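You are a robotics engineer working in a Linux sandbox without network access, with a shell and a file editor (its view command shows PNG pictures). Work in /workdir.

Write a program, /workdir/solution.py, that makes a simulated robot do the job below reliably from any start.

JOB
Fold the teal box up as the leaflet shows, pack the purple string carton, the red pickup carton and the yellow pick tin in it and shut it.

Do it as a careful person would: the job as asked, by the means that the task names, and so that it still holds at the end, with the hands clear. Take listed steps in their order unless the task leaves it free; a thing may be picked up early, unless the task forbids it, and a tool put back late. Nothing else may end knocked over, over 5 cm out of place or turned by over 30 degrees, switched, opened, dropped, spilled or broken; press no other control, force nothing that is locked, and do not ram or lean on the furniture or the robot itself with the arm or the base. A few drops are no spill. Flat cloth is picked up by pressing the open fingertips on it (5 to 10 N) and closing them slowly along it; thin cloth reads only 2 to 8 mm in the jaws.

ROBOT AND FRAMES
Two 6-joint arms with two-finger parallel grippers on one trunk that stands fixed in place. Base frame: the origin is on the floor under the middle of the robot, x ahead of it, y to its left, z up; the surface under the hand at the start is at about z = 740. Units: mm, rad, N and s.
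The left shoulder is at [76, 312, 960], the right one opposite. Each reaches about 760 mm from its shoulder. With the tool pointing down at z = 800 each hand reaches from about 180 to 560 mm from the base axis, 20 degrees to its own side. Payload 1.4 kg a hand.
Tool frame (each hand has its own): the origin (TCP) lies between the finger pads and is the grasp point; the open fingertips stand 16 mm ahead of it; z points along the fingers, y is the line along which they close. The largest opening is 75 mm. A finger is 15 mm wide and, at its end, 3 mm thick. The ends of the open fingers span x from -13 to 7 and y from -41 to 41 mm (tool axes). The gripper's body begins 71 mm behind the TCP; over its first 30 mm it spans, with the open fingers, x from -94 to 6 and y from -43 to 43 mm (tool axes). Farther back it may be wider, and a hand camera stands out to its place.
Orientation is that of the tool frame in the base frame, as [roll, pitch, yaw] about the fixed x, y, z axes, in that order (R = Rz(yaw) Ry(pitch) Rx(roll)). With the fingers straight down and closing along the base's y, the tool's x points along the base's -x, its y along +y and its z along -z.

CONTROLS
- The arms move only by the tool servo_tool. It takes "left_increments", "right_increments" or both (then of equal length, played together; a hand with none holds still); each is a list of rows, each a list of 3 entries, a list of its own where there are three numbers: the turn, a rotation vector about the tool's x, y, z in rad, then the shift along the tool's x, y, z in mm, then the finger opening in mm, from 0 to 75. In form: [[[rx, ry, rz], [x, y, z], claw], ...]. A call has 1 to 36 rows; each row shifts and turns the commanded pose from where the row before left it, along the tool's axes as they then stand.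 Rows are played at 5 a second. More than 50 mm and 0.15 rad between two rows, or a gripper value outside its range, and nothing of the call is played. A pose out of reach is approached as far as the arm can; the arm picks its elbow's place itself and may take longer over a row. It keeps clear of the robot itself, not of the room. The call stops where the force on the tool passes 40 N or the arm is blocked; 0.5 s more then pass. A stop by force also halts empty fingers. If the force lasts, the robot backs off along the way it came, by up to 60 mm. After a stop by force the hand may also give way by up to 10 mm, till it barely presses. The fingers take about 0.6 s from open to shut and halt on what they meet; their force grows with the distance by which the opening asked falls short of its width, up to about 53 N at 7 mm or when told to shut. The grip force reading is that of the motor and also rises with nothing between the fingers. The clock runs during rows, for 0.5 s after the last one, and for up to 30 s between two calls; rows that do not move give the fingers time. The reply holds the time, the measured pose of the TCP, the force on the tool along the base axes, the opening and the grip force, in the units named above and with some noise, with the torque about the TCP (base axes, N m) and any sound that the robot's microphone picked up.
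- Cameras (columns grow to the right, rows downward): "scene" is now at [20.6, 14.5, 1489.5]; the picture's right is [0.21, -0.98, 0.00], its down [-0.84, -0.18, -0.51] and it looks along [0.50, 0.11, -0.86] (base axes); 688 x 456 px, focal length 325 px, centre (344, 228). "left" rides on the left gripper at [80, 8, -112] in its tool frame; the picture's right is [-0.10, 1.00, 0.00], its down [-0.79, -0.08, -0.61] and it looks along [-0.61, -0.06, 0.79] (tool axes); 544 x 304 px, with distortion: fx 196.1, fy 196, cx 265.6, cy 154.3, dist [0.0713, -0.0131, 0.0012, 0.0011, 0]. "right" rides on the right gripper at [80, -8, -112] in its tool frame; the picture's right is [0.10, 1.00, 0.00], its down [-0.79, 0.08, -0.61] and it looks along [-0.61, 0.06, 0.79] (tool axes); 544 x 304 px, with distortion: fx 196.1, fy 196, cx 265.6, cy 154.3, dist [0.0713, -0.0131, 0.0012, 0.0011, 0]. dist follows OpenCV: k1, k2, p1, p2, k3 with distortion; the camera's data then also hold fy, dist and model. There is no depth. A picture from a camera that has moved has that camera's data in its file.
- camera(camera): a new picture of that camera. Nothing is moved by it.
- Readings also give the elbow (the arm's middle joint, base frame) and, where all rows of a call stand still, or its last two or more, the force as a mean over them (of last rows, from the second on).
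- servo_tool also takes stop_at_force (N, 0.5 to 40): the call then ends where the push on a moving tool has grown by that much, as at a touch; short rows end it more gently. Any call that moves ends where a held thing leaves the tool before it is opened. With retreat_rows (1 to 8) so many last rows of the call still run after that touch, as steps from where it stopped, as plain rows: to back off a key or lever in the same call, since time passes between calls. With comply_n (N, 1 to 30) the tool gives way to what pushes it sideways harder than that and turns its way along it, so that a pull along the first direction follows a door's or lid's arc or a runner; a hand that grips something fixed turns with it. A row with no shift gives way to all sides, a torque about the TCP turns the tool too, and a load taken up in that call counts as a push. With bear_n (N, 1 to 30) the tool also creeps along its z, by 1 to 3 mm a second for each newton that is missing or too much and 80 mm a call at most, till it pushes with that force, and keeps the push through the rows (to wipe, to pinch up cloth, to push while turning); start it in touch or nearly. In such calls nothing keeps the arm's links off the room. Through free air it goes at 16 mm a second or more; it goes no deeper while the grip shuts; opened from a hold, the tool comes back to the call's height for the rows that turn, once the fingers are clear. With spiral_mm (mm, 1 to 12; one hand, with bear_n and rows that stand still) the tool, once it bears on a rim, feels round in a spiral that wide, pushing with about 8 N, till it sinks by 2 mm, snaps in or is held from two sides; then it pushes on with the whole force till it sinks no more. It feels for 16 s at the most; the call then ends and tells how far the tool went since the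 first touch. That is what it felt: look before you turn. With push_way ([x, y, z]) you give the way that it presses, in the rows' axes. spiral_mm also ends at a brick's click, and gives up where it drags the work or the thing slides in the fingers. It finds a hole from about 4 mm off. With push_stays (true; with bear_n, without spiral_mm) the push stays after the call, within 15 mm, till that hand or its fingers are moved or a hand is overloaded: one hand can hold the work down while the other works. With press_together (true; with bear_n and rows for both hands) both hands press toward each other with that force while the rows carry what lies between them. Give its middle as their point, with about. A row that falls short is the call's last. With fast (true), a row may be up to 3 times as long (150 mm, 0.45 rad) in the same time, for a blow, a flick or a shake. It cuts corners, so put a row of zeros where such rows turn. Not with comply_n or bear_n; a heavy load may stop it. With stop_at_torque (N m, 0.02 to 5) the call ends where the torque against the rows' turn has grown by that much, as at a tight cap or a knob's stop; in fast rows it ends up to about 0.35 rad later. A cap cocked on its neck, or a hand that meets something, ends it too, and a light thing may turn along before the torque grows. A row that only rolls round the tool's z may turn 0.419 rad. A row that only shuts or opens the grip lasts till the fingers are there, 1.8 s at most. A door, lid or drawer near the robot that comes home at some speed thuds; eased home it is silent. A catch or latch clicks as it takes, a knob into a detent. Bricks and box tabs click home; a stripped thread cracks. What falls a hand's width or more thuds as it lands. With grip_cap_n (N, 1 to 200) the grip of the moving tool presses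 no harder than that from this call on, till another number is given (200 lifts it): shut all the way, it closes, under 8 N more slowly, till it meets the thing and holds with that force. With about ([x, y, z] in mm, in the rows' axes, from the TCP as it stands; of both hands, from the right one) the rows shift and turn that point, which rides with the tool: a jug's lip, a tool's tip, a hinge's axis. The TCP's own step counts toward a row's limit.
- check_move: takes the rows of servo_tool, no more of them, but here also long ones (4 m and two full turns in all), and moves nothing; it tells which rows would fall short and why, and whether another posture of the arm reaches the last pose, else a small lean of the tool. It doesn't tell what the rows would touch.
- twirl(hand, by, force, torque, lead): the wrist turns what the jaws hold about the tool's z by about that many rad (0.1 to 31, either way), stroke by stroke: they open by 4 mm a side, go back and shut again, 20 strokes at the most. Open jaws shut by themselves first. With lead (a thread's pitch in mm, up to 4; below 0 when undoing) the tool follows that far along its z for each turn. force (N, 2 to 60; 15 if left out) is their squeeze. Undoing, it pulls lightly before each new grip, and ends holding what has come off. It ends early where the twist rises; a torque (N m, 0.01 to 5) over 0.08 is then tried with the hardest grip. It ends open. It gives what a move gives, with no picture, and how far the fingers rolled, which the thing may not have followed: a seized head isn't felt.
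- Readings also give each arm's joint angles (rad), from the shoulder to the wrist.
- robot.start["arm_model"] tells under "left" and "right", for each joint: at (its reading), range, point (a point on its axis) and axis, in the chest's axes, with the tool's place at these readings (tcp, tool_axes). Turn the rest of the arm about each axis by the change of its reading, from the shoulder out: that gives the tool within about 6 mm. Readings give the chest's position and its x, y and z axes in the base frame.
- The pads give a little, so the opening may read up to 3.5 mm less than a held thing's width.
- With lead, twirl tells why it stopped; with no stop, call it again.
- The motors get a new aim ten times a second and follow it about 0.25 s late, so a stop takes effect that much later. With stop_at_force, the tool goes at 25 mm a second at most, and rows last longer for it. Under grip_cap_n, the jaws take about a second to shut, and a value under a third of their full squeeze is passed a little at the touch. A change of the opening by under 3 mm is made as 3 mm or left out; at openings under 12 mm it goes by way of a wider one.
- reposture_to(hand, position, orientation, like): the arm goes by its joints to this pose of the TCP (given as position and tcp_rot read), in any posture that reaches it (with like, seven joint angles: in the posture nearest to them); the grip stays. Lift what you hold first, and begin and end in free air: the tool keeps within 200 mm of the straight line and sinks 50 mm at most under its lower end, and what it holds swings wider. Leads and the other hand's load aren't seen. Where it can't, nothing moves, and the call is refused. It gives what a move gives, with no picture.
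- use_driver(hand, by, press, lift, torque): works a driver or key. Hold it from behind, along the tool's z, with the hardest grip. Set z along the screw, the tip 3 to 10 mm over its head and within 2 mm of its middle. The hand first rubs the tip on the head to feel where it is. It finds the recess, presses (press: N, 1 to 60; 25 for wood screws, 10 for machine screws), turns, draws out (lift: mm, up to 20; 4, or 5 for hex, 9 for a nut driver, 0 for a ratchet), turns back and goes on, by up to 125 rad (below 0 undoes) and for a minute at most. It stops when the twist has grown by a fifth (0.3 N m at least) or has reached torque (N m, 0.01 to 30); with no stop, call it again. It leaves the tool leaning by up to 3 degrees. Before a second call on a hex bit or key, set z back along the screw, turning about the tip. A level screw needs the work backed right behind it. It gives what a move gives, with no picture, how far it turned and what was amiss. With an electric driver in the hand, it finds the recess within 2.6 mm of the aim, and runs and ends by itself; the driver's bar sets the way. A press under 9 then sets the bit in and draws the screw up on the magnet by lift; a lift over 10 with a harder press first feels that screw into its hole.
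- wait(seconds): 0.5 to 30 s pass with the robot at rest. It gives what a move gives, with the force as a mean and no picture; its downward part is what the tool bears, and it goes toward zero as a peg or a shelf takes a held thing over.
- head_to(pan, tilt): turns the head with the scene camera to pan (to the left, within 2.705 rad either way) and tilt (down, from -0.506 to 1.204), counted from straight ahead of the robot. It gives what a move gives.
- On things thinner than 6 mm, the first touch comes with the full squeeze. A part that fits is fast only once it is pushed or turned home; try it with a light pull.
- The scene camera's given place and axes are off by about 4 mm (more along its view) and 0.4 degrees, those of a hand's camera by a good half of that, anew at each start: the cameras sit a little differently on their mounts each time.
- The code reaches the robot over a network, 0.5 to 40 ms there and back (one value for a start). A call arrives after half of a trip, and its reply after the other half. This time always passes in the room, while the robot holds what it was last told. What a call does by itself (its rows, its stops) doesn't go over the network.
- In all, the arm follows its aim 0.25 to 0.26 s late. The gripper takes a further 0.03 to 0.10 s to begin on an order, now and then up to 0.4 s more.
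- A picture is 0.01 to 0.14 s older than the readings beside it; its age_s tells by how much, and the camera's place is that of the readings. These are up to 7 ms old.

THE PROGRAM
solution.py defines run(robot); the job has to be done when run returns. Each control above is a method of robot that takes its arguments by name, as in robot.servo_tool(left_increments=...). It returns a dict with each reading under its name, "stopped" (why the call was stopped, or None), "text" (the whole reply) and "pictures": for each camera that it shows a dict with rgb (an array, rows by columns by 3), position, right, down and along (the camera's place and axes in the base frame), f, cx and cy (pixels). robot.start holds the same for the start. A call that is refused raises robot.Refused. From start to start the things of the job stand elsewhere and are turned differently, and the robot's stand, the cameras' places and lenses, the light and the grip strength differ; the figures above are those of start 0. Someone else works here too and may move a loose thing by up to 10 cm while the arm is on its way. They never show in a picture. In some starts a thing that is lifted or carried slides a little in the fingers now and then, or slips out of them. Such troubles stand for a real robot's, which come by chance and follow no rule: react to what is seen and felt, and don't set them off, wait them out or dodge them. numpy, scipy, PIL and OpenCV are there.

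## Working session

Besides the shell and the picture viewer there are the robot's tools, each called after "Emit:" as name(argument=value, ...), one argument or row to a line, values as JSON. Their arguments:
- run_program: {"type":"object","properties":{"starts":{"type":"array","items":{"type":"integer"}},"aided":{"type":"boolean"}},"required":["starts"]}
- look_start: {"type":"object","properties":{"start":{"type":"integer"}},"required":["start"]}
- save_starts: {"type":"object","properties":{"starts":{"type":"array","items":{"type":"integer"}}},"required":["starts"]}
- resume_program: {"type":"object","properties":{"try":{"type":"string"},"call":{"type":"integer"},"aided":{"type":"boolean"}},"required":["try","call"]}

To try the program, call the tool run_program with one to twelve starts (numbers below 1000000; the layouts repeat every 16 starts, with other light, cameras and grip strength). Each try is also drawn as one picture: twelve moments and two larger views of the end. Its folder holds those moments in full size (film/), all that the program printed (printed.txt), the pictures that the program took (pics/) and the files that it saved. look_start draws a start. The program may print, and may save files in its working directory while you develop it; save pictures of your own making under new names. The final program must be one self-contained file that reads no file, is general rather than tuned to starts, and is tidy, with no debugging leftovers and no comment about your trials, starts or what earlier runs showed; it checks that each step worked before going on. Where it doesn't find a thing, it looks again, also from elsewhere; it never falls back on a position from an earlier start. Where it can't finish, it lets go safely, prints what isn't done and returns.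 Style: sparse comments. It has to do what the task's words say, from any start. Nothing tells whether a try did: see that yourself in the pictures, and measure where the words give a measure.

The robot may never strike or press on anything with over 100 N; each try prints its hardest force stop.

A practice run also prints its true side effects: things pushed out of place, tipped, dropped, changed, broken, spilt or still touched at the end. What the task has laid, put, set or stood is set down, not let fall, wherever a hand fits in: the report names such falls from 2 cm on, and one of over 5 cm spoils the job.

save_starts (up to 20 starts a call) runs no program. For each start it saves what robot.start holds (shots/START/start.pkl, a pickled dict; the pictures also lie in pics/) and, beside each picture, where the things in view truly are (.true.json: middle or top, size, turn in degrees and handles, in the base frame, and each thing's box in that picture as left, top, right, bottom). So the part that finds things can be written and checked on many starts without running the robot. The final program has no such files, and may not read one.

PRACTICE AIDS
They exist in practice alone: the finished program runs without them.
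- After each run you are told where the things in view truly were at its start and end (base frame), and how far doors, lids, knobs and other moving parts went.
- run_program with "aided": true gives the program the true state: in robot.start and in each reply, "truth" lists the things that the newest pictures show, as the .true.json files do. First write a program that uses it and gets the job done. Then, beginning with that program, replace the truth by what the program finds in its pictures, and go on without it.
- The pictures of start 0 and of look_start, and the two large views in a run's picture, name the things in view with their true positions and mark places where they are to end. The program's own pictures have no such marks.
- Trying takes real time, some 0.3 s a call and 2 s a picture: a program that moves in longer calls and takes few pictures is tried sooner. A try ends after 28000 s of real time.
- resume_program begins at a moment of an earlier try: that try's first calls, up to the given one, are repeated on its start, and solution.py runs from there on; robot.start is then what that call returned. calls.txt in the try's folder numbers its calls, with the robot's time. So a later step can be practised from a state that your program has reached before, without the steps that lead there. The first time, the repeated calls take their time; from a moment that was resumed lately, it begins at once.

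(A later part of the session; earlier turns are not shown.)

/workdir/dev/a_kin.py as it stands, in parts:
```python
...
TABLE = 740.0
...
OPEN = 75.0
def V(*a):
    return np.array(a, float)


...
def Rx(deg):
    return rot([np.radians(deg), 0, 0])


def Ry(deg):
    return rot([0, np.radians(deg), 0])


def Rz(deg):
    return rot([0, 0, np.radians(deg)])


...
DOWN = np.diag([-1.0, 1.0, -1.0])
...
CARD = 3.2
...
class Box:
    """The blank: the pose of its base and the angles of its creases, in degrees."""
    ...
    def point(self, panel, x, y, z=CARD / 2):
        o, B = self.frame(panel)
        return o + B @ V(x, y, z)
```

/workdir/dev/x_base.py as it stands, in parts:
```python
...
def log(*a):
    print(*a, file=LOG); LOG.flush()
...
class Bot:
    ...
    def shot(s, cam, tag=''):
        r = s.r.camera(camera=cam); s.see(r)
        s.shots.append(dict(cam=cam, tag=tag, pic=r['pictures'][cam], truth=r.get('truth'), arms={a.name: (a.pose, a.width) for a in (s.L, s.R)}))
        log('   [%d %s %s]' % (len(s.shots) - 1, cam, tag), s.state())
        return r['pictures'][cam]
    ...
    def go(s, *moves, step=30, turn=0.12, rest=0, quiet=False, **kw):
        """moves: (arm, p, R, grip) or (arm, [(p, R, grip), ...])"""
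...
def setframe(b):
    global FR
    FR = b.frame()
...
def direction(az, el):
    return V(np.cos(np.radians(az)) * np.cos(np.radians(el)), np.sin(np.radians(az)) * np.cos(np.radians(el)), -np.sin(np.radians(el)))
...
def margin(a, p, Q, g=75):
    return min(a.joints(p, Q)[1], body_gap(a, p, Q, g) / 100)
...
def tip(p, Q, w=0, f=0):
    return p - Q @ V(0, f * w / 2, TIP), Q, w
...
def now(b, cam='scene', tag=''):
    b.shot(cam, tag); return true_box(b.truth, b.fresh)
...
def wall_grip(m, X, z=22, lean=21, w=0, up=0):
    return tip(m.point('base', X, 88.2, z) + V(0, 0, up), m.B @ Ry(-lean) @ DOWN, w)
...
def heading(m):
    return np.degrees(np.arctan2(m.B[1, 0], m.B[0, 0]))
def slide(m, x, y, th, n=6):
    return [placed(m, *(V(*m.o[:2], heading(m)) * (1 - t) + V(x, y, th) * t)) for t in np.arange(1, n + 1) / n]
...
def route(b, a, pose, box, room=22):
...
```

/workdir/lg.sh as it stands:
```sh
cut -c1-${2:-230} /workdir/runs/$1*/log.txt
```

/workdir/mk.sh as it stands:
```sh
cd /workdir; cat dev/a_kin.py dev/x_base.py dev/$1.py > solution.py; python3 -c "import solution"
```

```bash
cd /workdir; sed -n 112,200p dev/x_base.py
```

```text
    def ok(s, a, path):
        rows = []; q, Q = a.aim
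        for p, R, g in path:
            p, R = a.read_of(p, R)
            if a.joints(p, R)[1] < .02: return False
            rows.append([unrot(Q.T @ R).tolist(), (Q.T @ (p - q)).tolist(), float(g)]); q, Q = p, R
        t = s.r.check_move(**{a.name + '_increments': rows})['text']
        if 'fall short' in t: log('   check:', [l for l in t.split('\n') if 'short' in l or 'ow ' in l][:3])
        return 'fall short' not in t
    def calibrate(s, n=7):
        o, B = s.frame(); rng = np.random.default_rng(3)
        for a in (s.R, s.L):
            D = []
            while len(D) < n:
                p = o + B @ V(rng.uniform(-80, 100), rng.uniform(-200, 120), rng.uniform(90, 170))
                az = np.degrees(np.arctan2(p[1] - 300 * a.side, p[0] - 60))
                R = Rz(az) @ Ry(rng.uniform(-35, 15)) @ Rx(rng.uniform(-25, 25)) @ Rz(rng.uniform(-100, 100)) @ DOWN
                p0, R0 = a.goal; w = unrot(R0.T @ R)
                if min(a.joints(p0 + (p - p0) * t, R0 @ rot(w * t))[1] for t in np.linspace(.1, 1, 10)) < .12: continue
                X = o + np.c_[flat_samples()[0], np.zeros(len(flat_samples()[0]))] @ B.T
                u = project(s.r.start['pictures'][a.name], (p + R @ a.mount[0], R @ a.mount[1]), X)
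                if ((u[:, 0] > 0) & (u[:, 0] < 544) & (u[:, 1] > 0) & (u[:, 1] < 170)).sum() < 130: continue
                s.go((a, p, R, 0), rest=3, quiet=True, step=45)
                pic = s.shot(a.name); po = a.posture_of(pic)
                F = fit_flat(pic, o, B, a.eye(po, a.par))
                if F is None: continue
                D.append((po, F))
                def res(x):
                    par = a.PRIOR + x * a.SPREAD; r = []
                    for po, ((c, C), L, _, _) in D:
                        e, E = a.eye(po, par); r.append(L @ np.r_[e - c, 200 * unrot(E @ C.T)])
                    return np.r_[np.concatenate(r), x]
                sol = least_squares(res, (a.par - a.PRIOR) / a.SPREAD); a.par = a.PRIOR + sol.x * a.SPREAD
            log(a.name, 'cal rms', np.sqrt(np.mean(sol.fun[:-24] ** 2)), [int(d[1][2]) for d in D], a.par)
            p, R = a.goal
            s.go((a, [(p + V(0, 0, 60), R, 0), (V(280, 400 * a.side, 950), DOWN, 0)]), quiet=True, step=45)
        log('PAR', json.dumps({a.name: a.par.round(3).tolist() for a in (s.L, s.R)}))

def run(robot):
    b = Bot(robot, RESUME)
    try: main(b, robot)
    except Unfinished as e: log('UNFINISHED', e)
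    finally: b.save()

def at(x, y, z, Q, w=0, f=0):
    o, B = FR; Q = B @ Q; return (o + B @ V(x, y, z) - Q @ V(0, f * w / 2, TIP), Q, w)
def setframe(b):
    global FR
    FR = b.frame()
def prep(b, robot):
    o, B = b.frame()
    b.go((b.R, V(280, -400, 950), DOWN, 0), (b.L, V(280, 400, 950), DOWN, 0), quiet=True)
    b.take(robot.head_to(pan=np.arctan2(o[1], o[0]), tilt=1.05))
    b.calibrate(8); setframe(b)
def nudge(b, a, pose, n=2, mask=V(1, 1, 1), **kw):
    """reach a true pose, correcting for the joints' friction"""
    b.go((a, *pose), rest=1, quiet=True, **kw)
    for _ in range(n):
        p, R = a.pose; g, G = a.goal; e = (pose[0] + TIP * pose[1][:, 2] - p - TIP * R[:, 2]) * mask
        if np.linalg.norm(e) < .7: break
        b.go((a, g + e, G, pose[2]), rest=1, quiet=True)
def tipof(a, f):
    o, B = FR; p, R = a.pose; return B.T @ (p + R @ V(0, f * a.width / 2, TIP) - o)
def shift(b, a, d, g=None, **kw):
    p, R = a.goal; return b.go((a, p + FR[1] @ d, R, a.grip if g is None else g), **kw)
def land(b, a, f, step=1.5, n=12):
    z = [tipof(a, f)[2]]
    for k in range(n):
        shift(b, a, V(0, 0, -step), rest=1, quiet=True); z.append(tipof(a, f)[2])
        log('    land', tipof(a, f), 'cmd err', FR[1].T @ (a.read[0] - a.aim[0]), 'F', FR[1].T @ a.force)
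        if z[-1] < 2.5 and z[-2] - z[-1] < .4: break
def tool(z, y):
    z = unit(z); y = unit(np.asarray(y, float) - z * np.dot(y, z)); return np.c_[np.cross(y, z), y, z]
def direction(az, el):
    return V(np.cos(np.radians(az)) * np.cos(np.radians(el)), np.sin(np.radians(az)) * np.cos(np.radians(el)), -np.sin(np.radians(el)))
def body_gap(a, p, Q, g=75):
    P = a.forward(a.joints(p, Q)[0])[2]
    Y = np.vstack([P[3], P[4], p + np.array([[-44, 0, -125], [80, 8 * a.side, -112], [-44, 25, -80], [-44, -25, -80], [-20, g / 2 + 8, -40], [-20, -g / 2 - 8, -40], [0, g / 2, 5], [0, -g / 2, 5]]) @ Q.T])
    Y[:, 1] = abs(Y[:, 1]); d = np.maximum(V(-100, -1, 758) - Y, Y - V(166, 437, 867))
    d1 = np.linalg.norm(np.maximum(d, 0), axis=1) + np.minimum(d.max(1), 0)
    d2 = np.hypot(np.hypot(Y[:, 0] - 60, Y[:, 1] - 300), np.maximum(0, Y[:, 2] - 978)) - 60
    return (np.minimum(d1, d2) - V(23, 37, 16, 26, 26, 26, -5, -5, 0, 0)).min()
def margin(a, p, Q, g=75):
    return min(a.joints(p, Q)[1], body_gap(a, p, Q, g) / 100)
NAMES = {'far': 'left side', 'near': 'right side', 'far front ear': 'left front ear', 'near front ear': 'right front ear', 'far back ear': 'left back ear', 'near back ear': 'right back ear', 'front': 'front wall', 'top': 'wall top', 'inner': 'inner wall', 'back': 'back wall', 'lid': 'lid', 'flap': 'lid flap', 'far wing': 'left lid wing', 'near wing': 'right lid wing'}
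MID = {'base': (0, 0), 'far': (128.2, 0), 'near': (-128.2, 0), 'far front ear': (128.8, 118), 'near front ear': (-128.8, 118), 'far back ear': (128.8, -118), 'near back ear': (-128.8, -118), 'front': (0, 118), 'top': (0, 148), 'inner': (0, 177.5), 'back': (0, -118.2), 'lid': (0, -231), 'flap': (0, -339.5), 'far wing': (119.3, -234), 'near wing': (-119.3, -234)}
def true_box(truth, fresh=None):
    ang = {k: truth.get('teal box ' + n, {}).get('now', 0.) for k, n in NAMES.items()}
    m = Box(V(0, 0, 0), np.eye(3), ang); A = []; P = []
```

```bash
cd /workdir; sh mk.sh e27; echo built
```

```text
built
```

Emit:
resume_program(
  try="065_start1",
  call=307,
  aided=true,
)

```text
start 1: the program ran to its end; ended at 662 s after 37 calls; force stops 0; side effects: order box front is still touched; order box inner is still touched; picture: runs/066_start1/film.png
truly, at the start (base frame, mm): teal box middle [424.0, -125.0, 741.0], turned -177.0 degrees; purple string carton middle [483.0, 184.0, 750.0], turned -95.0 degrees; teal box inside top [424.0, -127.0, 743.0], turned -177.0 degrees; red pickup carton middle [396.0, 186.0, 753.0], turned -102.0 degrees; yellow pick tin middle [656.0, 148.0, 749.0], turned -2.0 degrees; teal box right side middle [296.0, -132.0, 741.0], turned to -0.0 degrees (shut 90.0, open 0.0); teal box right front ear middle [290.0, -14.0, 741.0], turned to -0.0 degrees (shut 90.0, open 0.0); teal box right back ear middle [302.0, -249.0, 741.0], turned to 0.0 degrees (shut 90.0, open 0.0); teal box front wall middle [418.0, -7.0, 741.0], turned to -0.0 degrees (shut 90.0, open 0.0); teal box wall top middle [416.0, 23.0, 741.0], turned to -0.0 degrees (shut 90.0, open 0.0); teal box inner wall middle [415.0, 52.0, 741.0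], turned to -0.0 degrees (shut 90.0, open 0.0); teal box back wall middle [430.0, -243.0, 741.0], turned to -0.0 degrees (shut 90.0, open 0.0); caddy middle [500.0, 440.0, 756.0], turned -90.0 degrees; teal box right lid wing middle [318.0, -366.0, 741.0], turned to 0.0 degrees (shut 90.0, open 0.0); teal box left side middle [552.0, -118.0, 741.0], turned to 0.0 degrees (shut 90.0, open 0.0); teal box left front ear middle [546.0, -1.0, 741.0], turned to -0.0 degrees (shut 90.0, open 0.0)
truly, at the end (base frame, mm): teal box middle [427.0, -139.0, 741.0], turned 170.0 degrees; purple string carton middle [483.0, 184.0, 750.0], turned -95.0 degrees; teal box inside top [427.0, -141.0, 743.0], turned 170.0 degrees; red pickup carton middle [396.0, 186.0, 753.0], turned -102.0 degrees; yellow pick tin middle [656.0, 148.0, 749.0], turned -2.0 degrees; teal box front wall middle [443.0, -49.0, 768.0], turned to 89.6 degrees (shut 90.0, open 0.0); teal box wall top middle [442.0, -52.0, 795.0], turned to 84.0 degrees (shut 90.0, open 0.0); teal box right side middle [326.0, -122.0, 768.0], turned to 88.9 degrees (shut 90.0, open 0.0); teal box left side middle [527.0, -157.0, 768.0], turned to 88.9 degrees (shut 90.0, open 0.0); teal box right back ear middle [339.0, -217.0, 769.0], turned to 82.9 degrees (shut 90.0, open 0.0); teal box left back ear middle [483.0, -243.0, 769.0], turned to 80.8 degrees (shut 90.0, open 0.0); teal box back wall middle [407.0, -255.0, 745.0], turned to 7.1 degrees (shut 90.0, open 0.0); teal box lid flap middle [376.0, -431.0, 849.0], turned to 67.2 degrees (shut 90.0, open 0.0); teal box lid middle [389.0, -357.0, 787.0], turned to 19.9 degrees (shut 90.0, open 0.0); teal box right lid wing middle [295.0, -334.0, 808.0], turned to 90.8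 degrees (shut 90.0, open 0.0); teal box left lid wing middle [485.0, -368.0, 808.0], turned to 90.5 degrees (shut 90.0, open 0.0)
truly, parts that move: teal box right side turns from 90 (shut) to 0 (open) degrees: -0 at the start, -0 to 89 on the way, 88.9 at the end; teal box right front ear turns from 90 (shut) to 0 (open) degrees: -0 at the start, -0 to 89.6 on the way, 89.6 at the end; teal box right back ear turns from 90 (shut) to 0 (open) degrees: 0 at the start, 0 to 89 on the way, 82.9 at the end; teal box front wall turns from 90 (shut) to 0 (open) degrees: -0 at the start, -0 to 90.5 on the way, 89.6 at the end; teal box wall top turns from 90 (shut) to 0 (open) degrees: -0 at the start, -0 to 86.1 on the way, 84 at the end; teal box inner wall turns from 90 (shut) to 0 (open) degrees: -0 at the start, -0 to 96.5 on the way, 96.5 at the end; teal box back wall turns from 90 (shut) to 0 (open) degrees: -0 at the start, -0 to 90.5 on the way, 7.1 at the end; teal box right lid wing turns from 90 (shut) to 0 (open) degrees: 0 at the start, 0 to 152.9 on the way, 90.8 at the end
```

```bash
cd /workdir; sh lg.sh 066 260
```

```text
   [0 scene ] bw=39.6 fw=89.6 iw=96.4 lbe=85.2 lfe=89.6? llw=1.0? ls=89.0 l=12.3 lf=-1.2? rbe=85.2 rfe=89.6? rs=89.0 wt=84.1 box [426.0, -137.0, 742.0] 125.0 tilt 0
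far wing [((0.21), 15, 50), ((0.29), 8, 50), ((0.36), 0, 50)]
   route right 0 10 ends 197 37
582 right tip [ 131.8 -213.5  143.3] err [ 2.3 -0.3 -2.8] rot [ 0.4 -0.6  0.3] F [-0.  -0.9  1.4] w 60.5 
   [1 right at] bw=39.6? fw=89.6 iw=96.4 lbe=85.2 lfe=89.6 llw=0.9 ls=89.0 l=12.3 lf=-1.2 rbe=85.2 rfe=89.6? rs=89.0 wt=84.1 box [427.0, -137.0, 742.0] 125.0 tilt 0
584 right tip [ 130.2 -213.1  143.7] err [ 1.3  1.  -2.5] rot [ 0.6 -0.3  0.2] F [1.9 0.1 1.1] w 1.9 
(array([ 130.3, -279.5,    4.4]), np.float64(0.5925351312805673))
590 right tip [  66.6 -119.1  174.9] err [0.4 1.5 2.5] rot [ 1.6  0.1 -2.6] F [1.3 1.7 5. ] w 2.2 
   [2 right top] bw=41.9 fw=89.6 iw=96.4 lbe=85.5 lfe=89.6? llw=152.2 ls=89.0 l=45.9 lf=-20.6 rbe=85.5 rfe=89.6? rs=89.0 wt=84.1 box [427.0, -136.0, 741.0] 125.0 tilt 0
   [3 scene top] bw=41.9 fw=89.6 iw=96.4 lbe=85.5 lfe=89.6? llw=152.2 ls=89.0 l=45.9 lf=-20.6 rbe=85.5 rfe=89.6? rs=89.0 wt=84.1 box [427.0, -136.0, 741.0] 125.0 tilt 0
602 right tip [  96.7 -174.6  210.8] err [-0.4 -0.3 -5.1] rot [-0.1  0.   0.3] F [-0.   0.3 -2.4] w 40.0 
   [4 right rest] bw=37.0 fw=89.6 iw=96.5 lbe=85.5? lfe=89.6 llw=90.5 ls=89.0 l=21.4 rbe=84.7 rfe=89.6? rs=89.0 wt=84.1 box [426.0, -136.0, 741.0] 125.0 tilt 0
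   [5 scene ] bw=37.0 fw=89.6 iw=96.5 lbe=85.5? lfe=89.6 llw=90.5 ls=89.0 l=21.4 rbe=84.7 rfe=89.6? rs=89.0 wt=84.1 box [426.0, -136.0, 741.0] 125.0 tilt 0
near wing [((0.27), 15, 28), ((0.27), 15, 36), ((0.09), 8, 28), ((0.09), 8, 36), ((-0.18), 0, 28), ((-0.18), 0, 36)]
   route right 11 23 ends 41 38
608 right tip [-127.7 -201.   147.7] err [ 1.7  0.7 -4.9] rot [ 0.3 -0.3  0.1] F [ 0.6 -0.8  1.5] w 60.1 
   [6 right at] bw=37.0 fw=89.6 iw=96.5 lbe=85.5? lfe=89.6? llw=90.5? ls=89.0 l=21.4 rbe=84.7 rfe=89.6 rs=89.0 wt=84.1 box [427.0, -136.0, 741.0] 125.0 tilt 0
610 right tip [-128.3 -200.8  147.9] err [ 1.7  1.5 -4.8] rot [ 0.8 -0.4  0.4] F [-0.3  1.5 -0.3] w 1.9 
(array([-128.3, -277. ,    4.6]), np.float64(-1.1217685447472736))
616 right tip [ -68.2 -161.   166.2] err [-1.1  1.  -2.1] rot [ 1.3 -0.5  2.5] F [-1.5  1.8  1.9] w 1.9 
   [7 right top] bw=37.0? fw=89.6 iw=96.5 lbe=85.5? lfe=89.6? llw=90.5 ls=89.0 l=32.8 lf=-19.9 rbe=85.0 rfe=89.6 rlw=152.8 rs=89.0 wt=84.0 box [427.0, -137.0, 741.0] 125.0 tilt 0
   [8 scene top] bw=37.0? fw=89.6 iw=96.5 lbe=85.5? lfe=89.6? llw=90.5 ls=89.0 l=32.8 lf=-19.9 rbe=85.0 rfe=89.6 rlw=152.8 rs=89.0 wt=84.0 box [427.0, -137.0, 741.0] 125.0 tilt 0
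628 right tip [ -99.2 -192.8  204.4] err [-1.2 -2.1 -6.2] rot [ 0.1 -0.2  0.4] F [ 1.3  0.2 -0.4] w 40.0 
   [9 right rest] bw=37.3 fw=89.6 iw=96.5 lbe=84.8 lfe=89.6? llw=90.5? ls=89.0 l=21.3 lf=-7.9 rbe=84.8 rfe=89.6? rlw=90.8 rs=89.0 wt=84.0 box [427.0, -137.0, 741.0] 125.0 tilt 0
   [10 scene ] bw=37.3 fw=89.6 iw=96.5 lbe=84.8 lfe=89.6? llw=90.5? ls=89.0 l=21.3 lf=-7.9 rbe=84.8 rfe=89.6? rlw=90.8 rs=89.0 wt=84.0 box [427.0, -137.0, 741.0] 125.0 tilt 0
   route right 0 24 ends 34 197
637 left tip [-77.1  44.2  20.9] err [4.1 7.1 9.9] rot [ 0.8 -0.6 -0.5] F [1.9 2.1 4.2] w 8.7 
   [11 scene turned] bw=37.3 fw=89.6 iw=96.5 lbe=84.7 lfe=89.6? llw=90.5? ls=89.0 l=21.3 lf=-7.9 rbe=84.7 rfe=89.6? rlw=90.8 rs=89.0 wt=84.0 box [427.0, -138.0, 742.0] 170.0 tilt 0
   [12 scene ] bw=37.3 fw=89.6 iw=96.5 lbe=84.7 lfe=89.6? llw=90.5? ls=89.0 l=21.3 lf=-7.9 rbe=84.7 rfe=89.6? rlw=90.8 rs=89.0 wt=84.0 box [427.0, -138.0, 742.0] 170.0 tilt 0
flap [((-0.19), 0, 10, 120, 135), ((-0.19), 0, 10, 120, 150), ((-0.3), 0, 40, 120, 135), ((-0.3), 0, 40, 120, 150), ((0.21), 15, 10, 120, 135), ((0.09), 15, 10, 120, 150), ((0.19), 15, 40, 120, 135), ((0.19), 15, 40, 120, 150), ((0.58), 30, 10, 120, 135), ((0.
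   route right 0 8 ends 197 36
641 right tip [  40.8 -238.   204.7] err [0.7 0.8 1.5] rot [ 0.1 -0.8  0.2] F [-1.7  1.2  3.1] w 65.4 
   [13 right at] bw=37.3 fw=89.6 iw=96.5 lbe=84.7? lfe=89.6? llw=90.5 ls=89.0 l=21.3 lf=-7.9 rbe=84.7 rfe=89.6? rlw=90.8 rs=89.0 wt=84.0 box [427.0, -138.0, 742.0] 170.0 tilt 0
643 right tip [  40.1 -237.3  203.9] err [0.  1.5 0.6] rot [ 0.4 -0.3 -0.1] F [ 1.  -0.7  0.9] w 1.9 
(array([  40.1, -343.4,    5.6]), np.float64(-3.940042269606911))
648 right tip [  42.3 -288.3   77.4] err [ 2.2  1.6 -2. ] rot [ 0.6 -0.4  0.3] F [-0.4 -0.1  1.8] w 1.9 
   [14 right top] fw=89.6 iw=96.5 lbe=84.7? lfe=89.6? llw=90.5 ls=89.0 l=19.1 lf=115.5 rbe=82.9 rfe=89.6? rlw=90.8 rs=88.9 wt=84.0 box [427.0, -139.0, 741.0] 170.0 tilt 0
   [15 scene top] fw=89.6 iw=96.5? lbe=80.8 lfe=89.6? llw=90.5 ls=89.0 l=19.1 lf=115.5 rbe=82.9 rfe=89.6? rlw=90.8 rs=88.9 wt=84.0 box [427.0, -139.0, 741.0] 170.0 tilt 0
658 right tip [  16.  -206.3  218.8] err [-1.4 -0.4 -4.5] rot [-0.  -0.   0.1] F [-3.3 -3.6 -3.8] w 50.5 
   [16 right rest] bw=7.1 fw=89.6 iw=96.5? lbe=80.8 lfe=89.6? llw=90.5 ls=88.8 l=19.9 lf=67.2 rbe=82.9 rfe=89.6? rlw=90.8 rs=88.9 wt=84.0 box [427.0, -139.0, 741.0] 170.0 tilt 0
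   [17 scene ] bw=7.1 fw=89.6 iw=96.5? lbe=80.8 lfe=89.6? llw=90.5 ls=88.8 l=19.9 lf=67.2 rbe=82.9 rfe=89.6? rlw=90.8 rs=88.9 wt=84.0 box [427.0, -139.0, 741.0] 170.0 tilt 0
   route right 0 18 ends 124 197
   [18 scene ] bw=7.1 fw=89.6 iw=96.5? lbe=80.8 lfe=89.6? llw=90.5 ls=88.9 l=19.9 lf=67.2 rbe=82.9 rfe=89.6? rlw=90.8 rs=88.9 wt=84.0 box [427.0, -139.0, 741.0] 170.0 tilt 0
```

View /workdir/runs/066_start1/film.png

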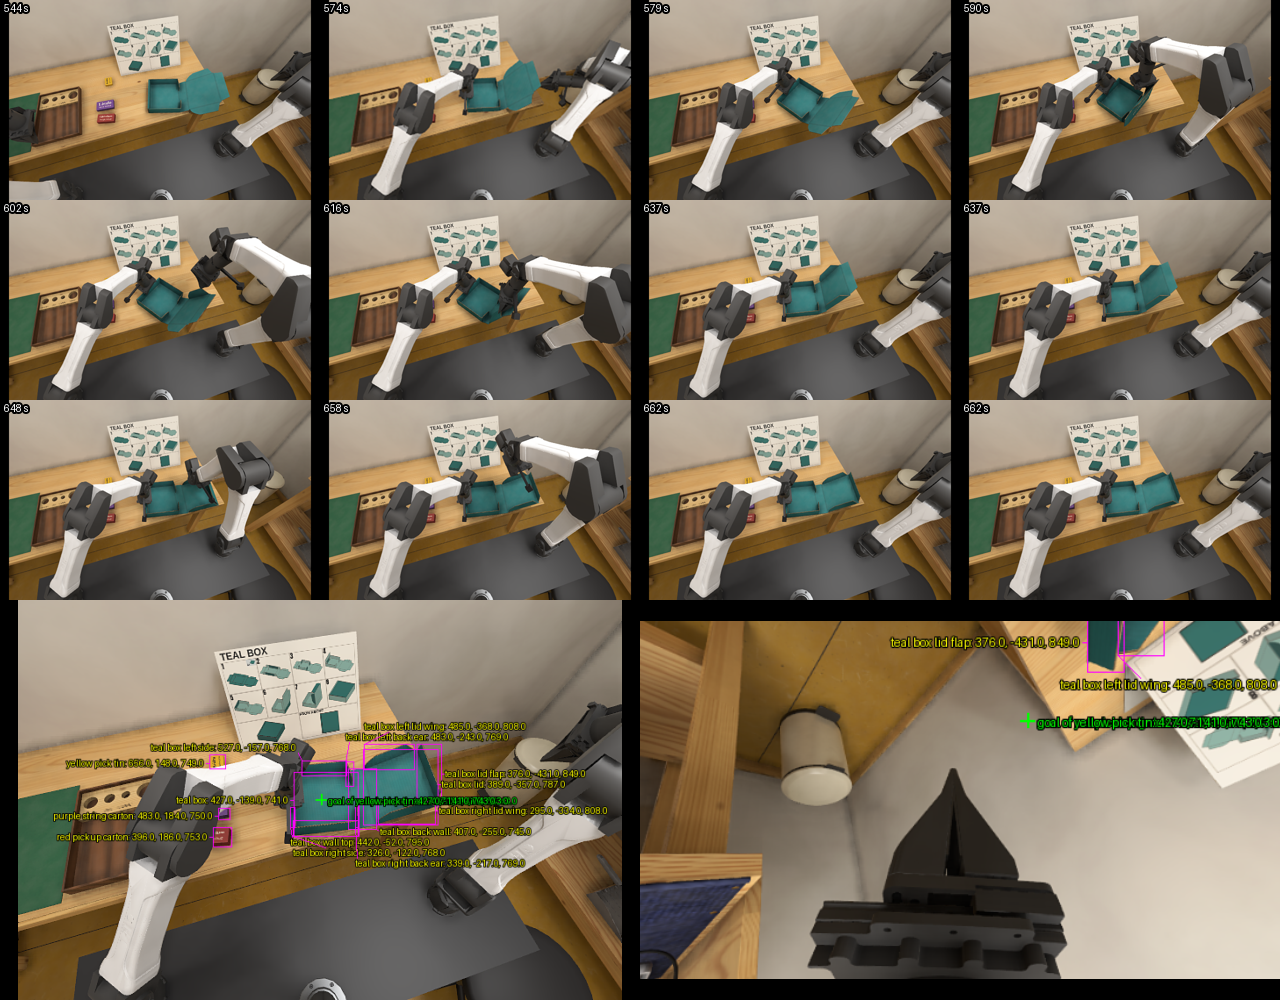

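```bash
cd /workdir; cat dev/off.py; tail -3 runs/066_start1/calls.txt | cut -c1-200; python3 - <<'E'
import json,glob,numpy as np
for s in range(16):
    T={}
    for f in glob.glob(f'shots/{s}/pics/*.true.json'):
        d=json.load(open(f)); d=d if isinstance(d,list) else d.get('things',d)
        for t in d: T[t['name']]=t
    if s==0: print(T['purple string carton'], T['caddy'])
    print(s, *['%s %s %s r%d |'%(n[:3],T[n]['centre'][:2],T[n]['yaw'],np.hypot(T[n]['centre'][0]-60,T[n]['centre'][1]-300)) for n in ('purple string carton','red pickup carton','yellow pick tin','caddy') if n in T], [n for n in T if not n.startswith(('teal','purple','red','yellow','caddy'))])
E
```

```text
import sys,os,pickle,re; os.chdir('/tmp')
exec(open('/workdir/dev/a_kin.py').read()+open('/workdir/dev/x_base.py').read())
st=pickle.load(open('/workdir/shots/1/start.pkl','rb')); R=Arm('right',st); L=Arm('left',st)
342 658.0 s camera
343 662.2 s servo_tool
344 662.2 s cameraTraceback (most recent call last):
  File "<stdin>", line 7, in <module>
KeyError: 'caddy'
```

```bash
cd /workdir; python3 - <<'E'
import json,glob,numpy as np
for s in range(16):
    T={}
    for f in glob.glob(f'shots/{s}/**/*.true.json',recursive=True):
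        d=json.load(open(f)); d=d if isinstance(d,list) else d.get('things',d)
        for t in d: T[t['name']]=t
    if s==0: print(T.get('purple string carton'))
    print(s, *['%s %s %s r%d |'%(n[:3],T[n]['centre'][:2],T[n]['yaw'],np.hypot(T[n]['centre'][0]-60,T[n]['centre'][1]-300)) for n in ('purple string carton','red pickup carton','yellow pick tin','caddy') if n in T], [n for n in T if not n.startswith(('teal','purple','red','yellow','caddy'))])
E
```

```text
{'name': 'purple string carton', 'centre': [521.0, 194.0, 750.0], 'size': [98.0, 54.0, 20.0], 'yaw': 102.0, 'tilt': 0, 'foot_top_z': [740.0, 760.0], 'box': [147, 161, 186, 187]}
0 pur [521.0, 194.0] 102.0 r473 | red [395.0, 247.0] 86.0 r339 | yel [615.0, 166.0] 29.0 r570 | []
1 pur [483.0, 184.0] -95.0 r438 | red [396.0, 186.0] -102.0 r354 | yel [656.0, 148.0] -2.0 r615 | cad [500.0, 440.0] -90.0 r461 | []
2 pur [600.0, 76.0] 0.0 r584 | red [455.0, 86.0] 3.0 r449 | yel [401.0, 172.0] -155.0 r364 | cad [450.0, 340.0] -90.0 r392 | []
3 pur [429.0, 146.0] 104.0 r399 | red [255.0, 42.0] 66.0 r323 | yel [274.0, 173.0] 62.0 r248 | []
4 pur [501.0, 70.0] 39.0 r497 | red [354.0, 7.0] -75.0 r415 | yel [645.0, 39.0] 64.0 r640 | []
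5 pur [423.0, 123.0] -4.0 r403 | red [362.0, 28.0] 9.0 r406 | yel [598.0, 86.0] -66.0 r578 | cad [450.0, 290.0] -90.0 r390 | []
6 pur [590.0, 100.0] -137.0 r566 | red [430.0, 142.0] 91.0 r402 | yel [475.0, 29.0] 32.0 r495 | cad [400.0, 340.0] -90.0 r342 | []
7 pur [459.0, 192.0] 60.0 r413 | red [355.0, 230.0] 75.0 r303 | yel [587.0, 153.0] -84.0 r547 | []
8 pur [517.0, 121.0] -96.0 r490 | red [403.0, 125.0] -91.0 r385 | yel [664.0, 6.0] 178.0 r671 | []
9 pur [506.0, 246.0] -82.0 r449 | red [345.0, 164.0] -68.0 r315 | yel [597.0, 203.0] 107.0 r545 | cad [500.0, 440.0] -90.0 r461 | []
10 pur [458.0, 285.0] 90.0 r398 | red [363.0, 221.0] -100.0 r313 | yel [609.0, 233.0] 47.0 r553 | []
11 pur [480.0, 65.0] 57.0 r481 | red [326.0, 52.0] 90.0 r363 | yel [589.0, -2.0] 166.0 r609 | cad [450.0, 290.0] -90.0 r390 | []
12 pur [433.0, 239.0] 83.0 r377 | red [308.0, 204.0] 78.0 r265 | yel [551.0, 213.0] -179.0 r498 | []
13 pur [493.0, 240.0] 107.0 r437 | red [368.0, 161.0] 169.0 r337 | yel [606.0, 185.0] 130.0 r557 | []
14 pur [396.0, 158.0] -78.0 r364 | red [311.0, 123.0] -86.0 r307 | yel [525.0, 174.0] 151.0 r481 | cad [450.0, 390.0] -90.0 r400 | []
15 pur [491.0, 150.0] 21.0 r456 | red [362.0, 146.0] -67.0 r338 | yel [636.0, 211.0] -49.0 r582 | cad [500.0, 390.0] -90.0 r449 | []
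```

```bash
cd /workdir; cat > dev/items.py <<'E'
import json,glob
ITEMS={}
for s in range(16):
    T={}
    for f in glob.glob(f'/workdir/shots/{s}/**/*.true.json',recursive=True):
        d=json.load(open(f)); d=d if isinstance(d,list) else d.get('things',d)
        for t in d: T[t['name']]=t
    ITEMS[s]=T
E
python3 - <<'E'
exec(open('/workdir/dev/off.py').read()); exec(open('/workdir/dev/items.py').read())
for s in range(16):
    out=[]
    for n in ('purple string carton','red pickup carton','yellow pick tin'):
        t=ITEMS[s][n]; best=[]
        for k in ((0,1,2,3) if n[0]=='y' else (0,2)):
            for lean in range(-60,61,5):
                for roll in (0,-10,10,-20,20):
                    Q=Rz(t['yaw']+90*k)@Rx(roll)@Ry(lean)@DOWN
                    p=tip(V(*t['centre'][:2],745),Q)
                    m=min(margin(L,*p),margin(L,p[0]+V(0,0,50),Q))
                    if m>.15: best.append((abs(lean)+2*abs(roll),k,lean,roll,round(m,2)))
        out.append(sorted(best)[:2])
    print(s,*[' '.join('k%d l%d r%d'%o[1:4] for o in x)+' |' for x in out])
for r in (450,500,550,600,650,700):
    print(r,[(k,[l for l in range(-70,71,5) if margin(L,*tip(V(60+r*.9,300-r*.436,745),Rz(-26+90*k)@Ry(l)@DOWN))>.12][::1]) for k in (0,2)])
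E
```

```text
0 k2 l0 r0 k0 l5 r0 | k0 l0 r0 k2 l0 r0 | k0 l-30 r0 k3 l-30 r0 |
1 k0 l0 r0 k2 l0 r0 | k0 l0 r0 k2 l0 r0 | k0 l-35 r0 k0 l-40 r0 |
2 k0 l-30 r0 k0 l-35 r0 | k0 l0 r0 k0 l-5 r0 | k1 l0 r0 k2 l0 r0 |
3 k2 l0 r0 k2 l-5 r0 | k2 l0 r0 k0 l5 r0 | k0 l0 r0 k2 l0 r0 |
4 k2 l0 r0 k0 l-5 r0 | k0 l0 r0 k0 l-5 r0 | k3 l-40 r0 k3 l-45 r0 |
5 k0 l0 r0 k0 l-5 r0 | k0 l0 r0 k0 l-5 r0 | k0 l-35 r0 k1 l-35 r0 |
6 k0 l25 r0 k0 l30 r0 | k0 l0 r0 k2 l0 r0 | k0 l-5 r0 k2 l5 r0 |
7 k0 l0 r0 k2 l0 r0 | k0 l0 r0 k2 l0 r0 | k1 l-20 r0 k2 l0 r-10 |
8 k0 l0 r0 k2 l0 r0 | k0 l0 r0 k0 l-5 r0 | k2 l-50 r0 k2 l-55 r0 |
9 k0 l0 r0 k2 l0 r0 | k0 l0 r0 k0 l-5 r0 | k0 l15 r0 k0 l20 r0 |
10 k0 l0 r0 k2 l0 r0 | k0 l0 r0 k2 l0 r0 | k3 l-25 r0 k0 l-30 r0 |
11 k0 l0 r0 k2 l0 r0 | k2 l0 r0 k2 l-5 r0 | k2 l-35 r0 k2 l-40 r0 |
12 k0 l0 r0 k2 l0 r0 | k0 l0 r0 k2 l0 r0 | k1 l0 r0 k3 l0 r0 |
13 k2 l0 r0 k0 l5 r0 | k2 l0 r0 k2 l-5 r0 | k2 l-25 r0 k2 l-30 r0 |
14 k0 l0 r0 k0 l-5 r0 | k0 l0 r0 k0 l-5 r0 | k1 l0 r0 k3 l0 r0 |
15 k0 l0 r0 k0 l-5 r0 | k0 l0 r0 k0 l-5 r0 | k0 l-35 r0 k1 l-35 r0 |
450 [(0, [-65, -60, -55, -50, -45, -40, -35, -30, -25, -20, -15, -10, -5, 0, 5]), (2, [])]
500 [(0, [-70, -65, -60, -55, -50, -45, -40, -35, -30, -25, -20, -15, -10, -5]), (2, [])]
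550 [(0, [-70, -65, -60, -55, -50, -45, -40, -35, -30, -25, -20]), (2, [])]
600 [(0, [-70, -65, -60, -55, -50, -45, -40, -35, -30]), (2, [])]
650 [(0, [-70, -65, -60, -55, -50, -45, -40]), (2, [])]
700 [(0, [-70, -65, -60, -55]), (2, [])]
```

```bash
cd /workdir; ls runs/066_start1/film runs/066_start1/pics | head -50; python3 - <<'E'
import pickle,cv2,numpy as np
S=pickle.load(open('/workdir/runs/066_start1/shots.pkl','rb'))
ims=[]
for k in (3,17):
    im=S[k]['pic']['rgb'][...,::-1]; ims.append(cv2.resize(im[60:330,150:560],None,fx=2,fy=2,interpolation=cv2.INTER_CUBIC))
cv2.imwrite('/workdir/pics/t.png',np.vstack(ims))
E
```

```text
runs/066_start1/film:
00_544s.png
01_574s.png
02_579s.png
03_590s.png
04_602s.png
05_616s.png
06_637s.png
07_637s.png
08_648s.png
09_658s.png
10_662s.png
11_662s.png

runs/066_start1/pics:
366_scene.json
366_scene.png
368_right.json
368_right.png
371_right.json
371_right.png
372_scene.json
372_scene.png
375_right.json
375_right.png
376_scene.json
376_scene.png
378_right.json
378_right.png
381_right.json
381_right.png
382_scene.json
382_scene.png
385_right.json
385_right.png
386_scene.json
386_scene.png
389_scene.json
389_scene.png
390_scene.json
390_scene.png
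392_right.json
392_right.png
395_right.json
395_right.png
396_scene.json
396_scene.png
399_right.json
399_right.png
400_scene.json
```

View /workdir/pics/t.png

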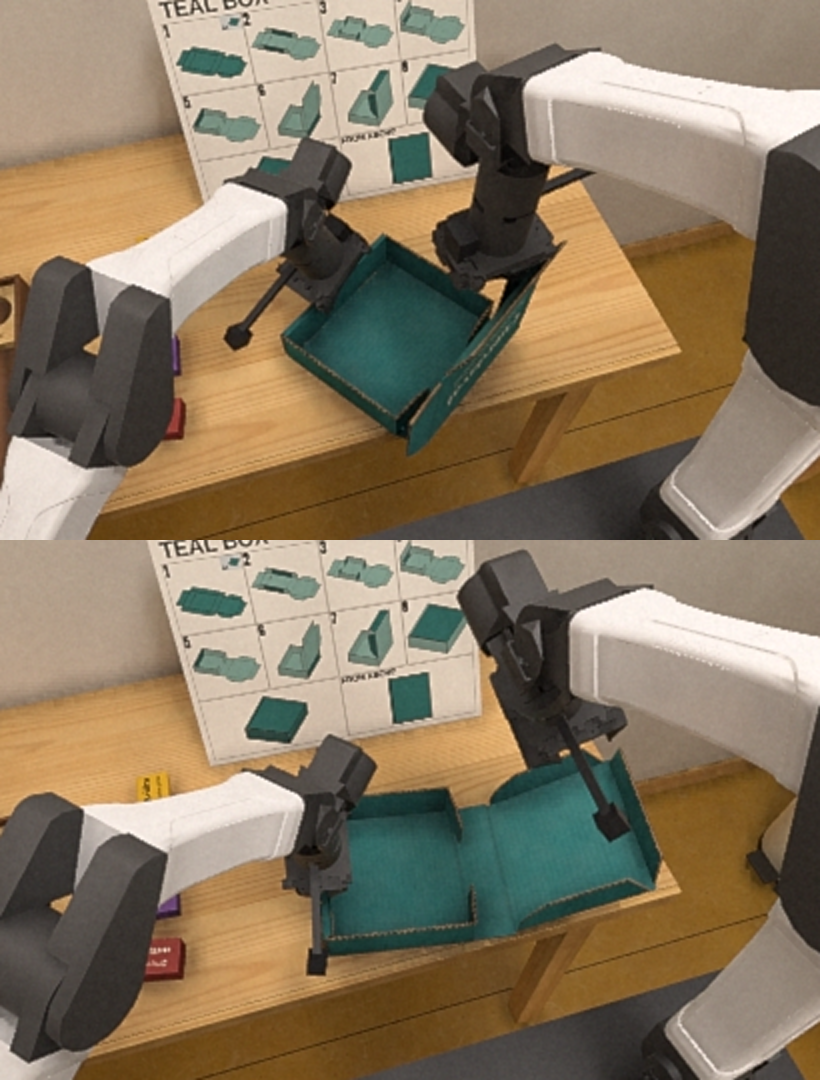

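```bash
cd /workdir; python3 - <<'E'
exec(open('/workdir/dev/off.py').read()); exec(open('/workdir/dev/items.py').read())
for x,y,th in ((390,-130,-15),(410,-130,-15),(410,-130,-25),(410,-100,-20),(370,-140,-15)):
    m=Box(V(x,y,740),Rz(th))
    print(x,y,th)
    for X,Y in ((36,30),(40,-37),(-45,0),(0,-33),(-36,-33),(40,35)):
        o=[]
        for lean in (20,25,30,35,40,45):
            Q=m.B@Ry(-lean)@DOWN; p=tip(m.point('base',X,Y,9),Q)
            o.append('%.2f/%.2f'%(margin(L,*p),margin(L,p[0]+V(0,0,70),Q)))
        print('   ',X,Y,*o)
rng=np.random.default_rng(0)
for s in range(16):
    out=[]
    for n in ('purple string carton','red pickup carton','yellow pick tin'):
        t=ITEMS[s][n]; best=[]
        for k in ((0,1,2,3) if n[0]=='y' else (0,2)):
            for lean in ((25,30,35,40,45) if n[0]=='y' else (25,30)):
                for roll in (0,-10,10,-20,20):
                    Q=Rz(t['yaw']+90*k)@Rx(roll)@Ry(-lean)@DOWN
                    p=tip(V(*t['centre'][:2],747),Q)
                    m=min(margin(L,*p),margin(L,p[0]+V(0,0,30),Q))
                    if m>.1: best.append((abs(lean-30)+2*abs(roll),k,lean,roll,round(m,2)))
        out.append(sorted(best)[:2])
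    print(s,*[' '.join('k%d l%d r%d %.2f'%o[1:] for o in x)+' |' for x in out])
E
```

```text
390 -130 -15
    36 30 0.19/0.07 0.37/0.26 0.56/0.45 0.73/0.64 0.90/0.82 1.01/0.99
    40 -37 -0.26/-0.36 -0.08/-0.18 0.09/-0.01 0.25/0.16 0.41/0.33 0.56/0.50
    -45 0 0.42/0.49 0.34/0.43 0.28/0.33 0.22/0.24 0.18/0.18 0.15/0.15
    0 -33 0.07/-0.04 0.23/0.13 0.40/0.29 0.56/0.46 0.53/0.53 0.49/0.49
    -36 -33 0.32/0.20 0.34/0.37 0.28/0.33 0.23/0.24 0.18/0.18 0.15/0.15
    40 35 0.18/0.07 0.37/0.26 0.56/0.45 0.74/0.64 0.91/0.82 1.06/1.00
410 -130 -15
    36 30 0.06/-0.05 0.25/0.14 0.44/0.33 0.62/0.52 0.79/0.70 0.95/0.88
    40 -37 -0.37/-0.47 -0.19/-0.29 -0.02/-0.11 0.15/0.06 0.31/0.24 0.47/0.40
    -45 0 0.51/0.39 0.54/0.56 0.48/0.51 0.42/0.43 0.38/0.38 0.35/0.35
    0 -33 -0.04/-0.15 0.13/0.03 0.30/0.20 0.46/0.37 0.62/0.54 0.69/0.69
    -36 -33 0.22/0.11 0.39/0.28 0.48/0.44 0.43/0.43 0.38/0.38 0.35/0.35
    40 35 0.05/-0.06 0.24/0.14 0.43/0.33 0.61/0.52 0.79/0.70 0.95/0.89
410 -130 -25
    36 30 0.02/-0.09 0.23/0.12 0.43/0.33 0.63/0.54 0.82/0.74 1.00/0.93
    40 -37 -0.31/-0.42 -0.11/-0.22 0.08/-0.02 0.27/0.18 0.45/0.37 0.62/0.56
    -45 0 0.60/0.48 0.66/0.68 0.60/0.63 0.55/0.55 0.50/0.50 0.47/0.47
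    0 -33 0.05/-0.06 0.25/0.14 0.44/0.33 0.62/0.53 0.77/0.72 0.74/0.74
    -36 -33 0.35/0.24 0.55/0.43 0.54/0.57 0.49/0.50 0.45/0.45 0.42/0.42
    40 35 0.00/-0.11 0.21/0.11 0.42/0.32 0.62/0.52 0.81/0.73 0.99/0.92
410 -100 -20
    36 30 0.26/0.15 0.46/0.35 0.66/0.56 0.86/0.76 1.04/0.96 1.18/1.15
    40 -37 -0.10/-0.21 0.09/-0.01 0.28/0.18 0.46/0.37 0.64/0.56 0.81/0.74
    -45 0 0.67/0.68 0.59/0.66 0.53/0.56 0.48/0.49 0.44/0.44 0.40/0.40
    0 -33 0.25/0.14 0.44/0.33 0.63/0.52 0.79/0.70 0.75/0.75 0.71/0.71
    -36 -33 0.54/0.42 0.57/0.61 0.50/0.54 0.45/0.46 0.41/0.41 0.37/0.37
    40 35 0.25/0.13 0.45/0.34 0.65/0.55 0.85/0.75 1.03/0.95 1.18/1.14
370 -140 -15
    36 30 0.23/0.12 0.41/0.30 0.59/0.48 0.76/0.66 0.84/0.84 0.81/0.81
    40 -37 -0.23/-0.34 -0.06/-0.17 0.10/0.00 0.26/0.17 0.42/0.33 0.56/0.49
    -45 0 0.22/0.40 0.14/0.27 0.08/0.15 0.02/0.04 -0.02/-0.02 -0.05/-0.05
    0 -33 0.08/-0.03 0.24/0.13 0.40/0.30 0.37/0.38 0.33/0.33 0.29/0.29
    -36 -33 0.22/0.21 0.14/0.27 0.08/0.15 0.03/0.05 -0.02/-0.02 -0.05/-0.05
    40 35 0.23/0.12 0.42/0.30 0.59/0.49 0.77/0.67 0.89/0.85 0.86/0.86
0 k2 l30 r0 0.84 k2 l25 r0 0.79 | k0 l30 r0 0.21 k2 l30 r0 0.41 | k0 l30 r0 0.26 k3 l30 r0 0.20 |
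1 k0 l30 r0 0.56 k2 l30 r0 0.15 | k0 l30 r0 0.45 k2 l30 r0 0.19 | k0 l35 r0 0.27 k0 l40 r0 0.47 |
2 k0 l30 r0 0.31 k0 l25 r0 0.10 | k0 l30 r0 1.19 k0 l25 r0 1.16 | k1 l30 r0 0.84 k2 l30 r0 0.85 |
3 k2 l30 r0 1.07 k2 l25 r0 1.09 | k2 l30 r0 0.44 k2 l25 r0 0.40 | k0 l30 r0 0.12 k2 l30 r0 0.30 |
4 k0 l30 r0 0.65 k0 l25 r0 0.58 | k0 l30 r0 1.01 k0 l25 r0 1.10 | k3 l40 r0 0.25 k3 l45 r0 0.45 |
5 k0 l30 r0 0.92 k0 l25 r0 1.02 | k0 l30 r0 0.37 k0 l25 r0 0.44 | k0 l30 r0 0.16 k1 l30 r0 0.14 |
6 k2 l30 r-10 0.43 k2 l25 r-10 0.34 | k2 l30 r0 0.83 k2 l25 r0 0.85 | k0 l30 r0 0.69 k3 l30 r0 1.17 |
7 k0 l30 r0 0.64 k0 l25 r0 0.68 | k0 l30 r0 0.32 k2 l30 r0 0.26 | k0 l30 r0 0.13 k1 l30 r0 0.68 |
8 k0 l30 r0 0.58 k0 l25 r0 0.55 | k0 l30 r0 0.86 k0 l25 r0 0.89 | k2 l45 r-10 0.16 k2 l40 r-20 0.14 |
9 k0 l30 r0 0.65 k0 l25 r0 0.68 | k0 l30 r0 0.62 k0 l25 r0 0.69 | k2 l30 r0 0.24 k3 l30 r0 0.66 |
10 k0 l30 r0 0.29 k2 l30 r0 0.38 | k0 l30 r0 0.39 k2 l30 r0 0.21 | k0 l30 r0 0.29 k3 l30 r0 0.51 |
11 k0 l30 r0 0.44 k2 l30 r0 0.29 | k2 l30 r0 0.86 k2 l25 r0 0.92 | k2 l35 r0 0.31 k2 l40 r0 0.51 |
12 k0 l30 r0 0.28 k2 l30 r0 0.37 | k2 l30 r0 0.44 k0 l25 r0 0.17 | k1 l30 r0 0.43 k2 l30 r0 1.21 |
13 k2 l30 r0 0.85 k2 l25 r0 0.88 | k2 l30 r0 0.47 k2 l25 r0 0.53 | k2 l30 r0 0.44 k3 l30 r0 0.27 |
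14 k0 l30 r0 0.91 k0 l25 r0 0.97 | k0 l30 r0 0.63 k0 l25 r0 0.68 | k2 l30 r0 1.30 k3 l30 r0 0.64 |
15 k0 l30 r0 1.18 k0 l25 r0 1.08 | k0 l30 r0 0.71 k0 l25 r0 0.78 | k0 l30 r0 0.17 k0 l35 r0 0.33 |
```

```bash
cd /workdir; cat >> dev/x_base.py <<'E'
SIZES = {'purple string carton': (98, 54, 20), 'red pickup carton': (92, 46, 26), 'yellow pick tin': (60, 46, 18)}
SLOTS = {'purple string carton': (0, -51), 'red pickup carton': (41, 26), 'yellow pick tin': (-44, 24)}
def pack_plan(a, box, name, c, yaw):
    plans = []; th = heading(box); azimuth = lambda p: np.degrees(np.arctan2(p[1] - 300 * a.side, p[0] - 60))
    for k in (range(4) if name[0] == 'y' else (0, 2)):
        w = SIZES[name][1 - k % 2]; p0, p1 = V(*c[:2], TABLE + 7), box.point('base', *SLOTS[name], CARD + 7)
        y0 = azimuth(p0) + (yaw + 90 * k - azimuth(p0) + 180) % 360 - 180; inward = -direction(azimuth(p0), 0)
        for lean in ((25, 30, 35, 40, 45) if name[0] == 'y' else (25, 30)):
            for roll in (0, -10, 10, -20, 20):
                def pose(p, y, r, w): return tip(p, Rz(y) @ Rx(r) @ Ry(-lean) @ DOWN, w)
                wide = min(OPEN, w + 22); top0, top1 = p0 + 25 * inward + V(0, 0, 72), p1 + V(0, 0, 68)
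                A = [pose(p0 + 20 * inward + V(0, 0, 60), y0, roll, wide), pose(p0 + V(0, 0, 28), y0, roll, wide), pose(p0, y0, roll, wide)]
                C = [pose(p0 + V(0, 0, 28), y0, roll, 0)] + [pose(top0 + (top1 - top0) * t, y0 + (th - y0) * t, roll * (1 - t), 0) for t in np.linspace(0, 1, 6)]
                D = [pose(p1 + V(0, 0, 25), th, 0, 0), pose(p1, th, 0, 0)]; Z = [pose(p1, th, 0, w + 10), pose(top1, th, 0, w + 10)]
                m = min(margin(a, *P) for P in A + C + D)
                plans.append((min(m, .3) - .004 * abs(lean - 28) - .008 * abs(roll) - .05 * (k % 2), m, k, lean, roll, A, C, D, Z))
    return max(plans, key=lambda p: p[0])[1:]
def pack(b, robot, name):
    L = b.L; box = now(b); t = b.truth[name]; m, k, lean, roll, A, C, D, Z = pack_plan(L, box, name, t['centre'], t['yaw']); log(name, m, k, lean, roll)
    b.go((L, route(b, L, A[0], box)), rest=1); b.shot('left', 'over')
    b.go((L, A[1:]), rest=2); b.go((L, *A[-1][:2], 0), rest=4, grip_cap_n=20); log(b.last['left_finger_force'])
    b.go((L, C), rest=1); b.shot('left', 'carry')
    b.go((L, D), rest=2, step=15); b.shot('left', 'down'); log(b.truth[name])
    b.go((L, Z[:1]), rest=3, grip_cap_n=200); b.go((L, Z[1:]), rest=1); b.shot('left', 'packed'); t = b.truth[name]; log(box.B.T @ (V(*t['centre']) - box.o), t['yaw'] - heading(box), t['tilt'])
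E
cat > dev/e28.py <<'E'
RESUME = '066_start1'
def main(b, robot):
    setframe(b); L, R = b.L, b.R; box = now(b)
    path = slide(box, 405, -120, -20, 3); m = path[-1]
    b.go((L, [wall_grip(x, -25, z=17, up=0) for x in path] + [wall_grip(m, -25, z=17, up=-3)]), rest=2)
    b.go((L, [wall_grip(m, -25, z=17, w=30)]), rest=3); b.go((L, [wall_grip(m, -25, z=75, w=30), wall_grip(m, -25, z=100, w=30)]), rest=1); now(b); setframe(b)
    for n in SIZES: pack(b, robot, n)
    now(b)
E
python3 - <<'E'
exec(open('/workdir/dev/off.py').read()); exec(open('/workdir/dev/items.py').read())
m=Box(V(405,-120,740),Rz(-20))
for s in range(16):
    print(s,*['%.2f k%d l%d r%d |'%pack_plan(L,m,n,ITEMS[s][n]['centre'],ITEMS[s][n]['yaw'])[:4] for n in SIZES])
E
sh mk.sh e28
```

```text
0 0.27 k2 l30 r0 | 0.38 k2 l30 r0 | 0.42 k0 l35 r0 |
1 0.27 k0 l30 r0 | 0.38 k0 l30 r0 | 0.47 k0 l40 r0 |
2 0.27 k0 l30 r0 | 0.38 k0 l30 r0 | 0.52 k2 l30 r0 |
3 0.27 k2 l30 r0 | 0.38 k2 l30 r0 | 0.36 k2 l25 r0 |
4 0.27 k0 l30 r0 | 0.38 k0 l30 r0 | 0.44 k3 l45 r0 |
5 0.27 k0 l30 r0 | 0.23 k0 l30 r0 | 0.31 k0 l35 r0 |
6 0.27 k2 l30 r-10 | 0.38 k2 l30 r0 | 0.57 k0 l30 r0 |
7 0.27 k0 l30 r0 | 0.30 k0 l30 r0 | 0.57 k1 l30 r0 |
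8 0.27 k0 l30 r0 | 0.38 k0 l30 r0 | 0.31 k2 l45 r-20 |
9 0.27 k0 l30 r0 | 0.38 k0 l30 r0 | 0.32 k2 l35 r0 |
10 0.27 k0 l30 r0 | 0.37 k0 l30 r0 | 0.29 k0 l30 r0 |
11 0.27 k0 l30 r0 | 0.38 k2 l30 r0 | 0.31 k2 l35 r0 |
12 0.27 k0 l30 r0 | 0.38 k2 l30 r0 | 0.57 k2 l30 r0 |
13 0.27 k2 l30 r0 | 0.29 k2 l30 r0 | 0.44 k2 l30 r0 |
14 0.27 k0 l30 r0 | 0.38 k0 l30 r0 | 0.57 k2 l30 r0 |
15 0.27 k0 l30 r0 | 0.38 k0 l30 r0 | 0.33 k0 l35 r0 |
```

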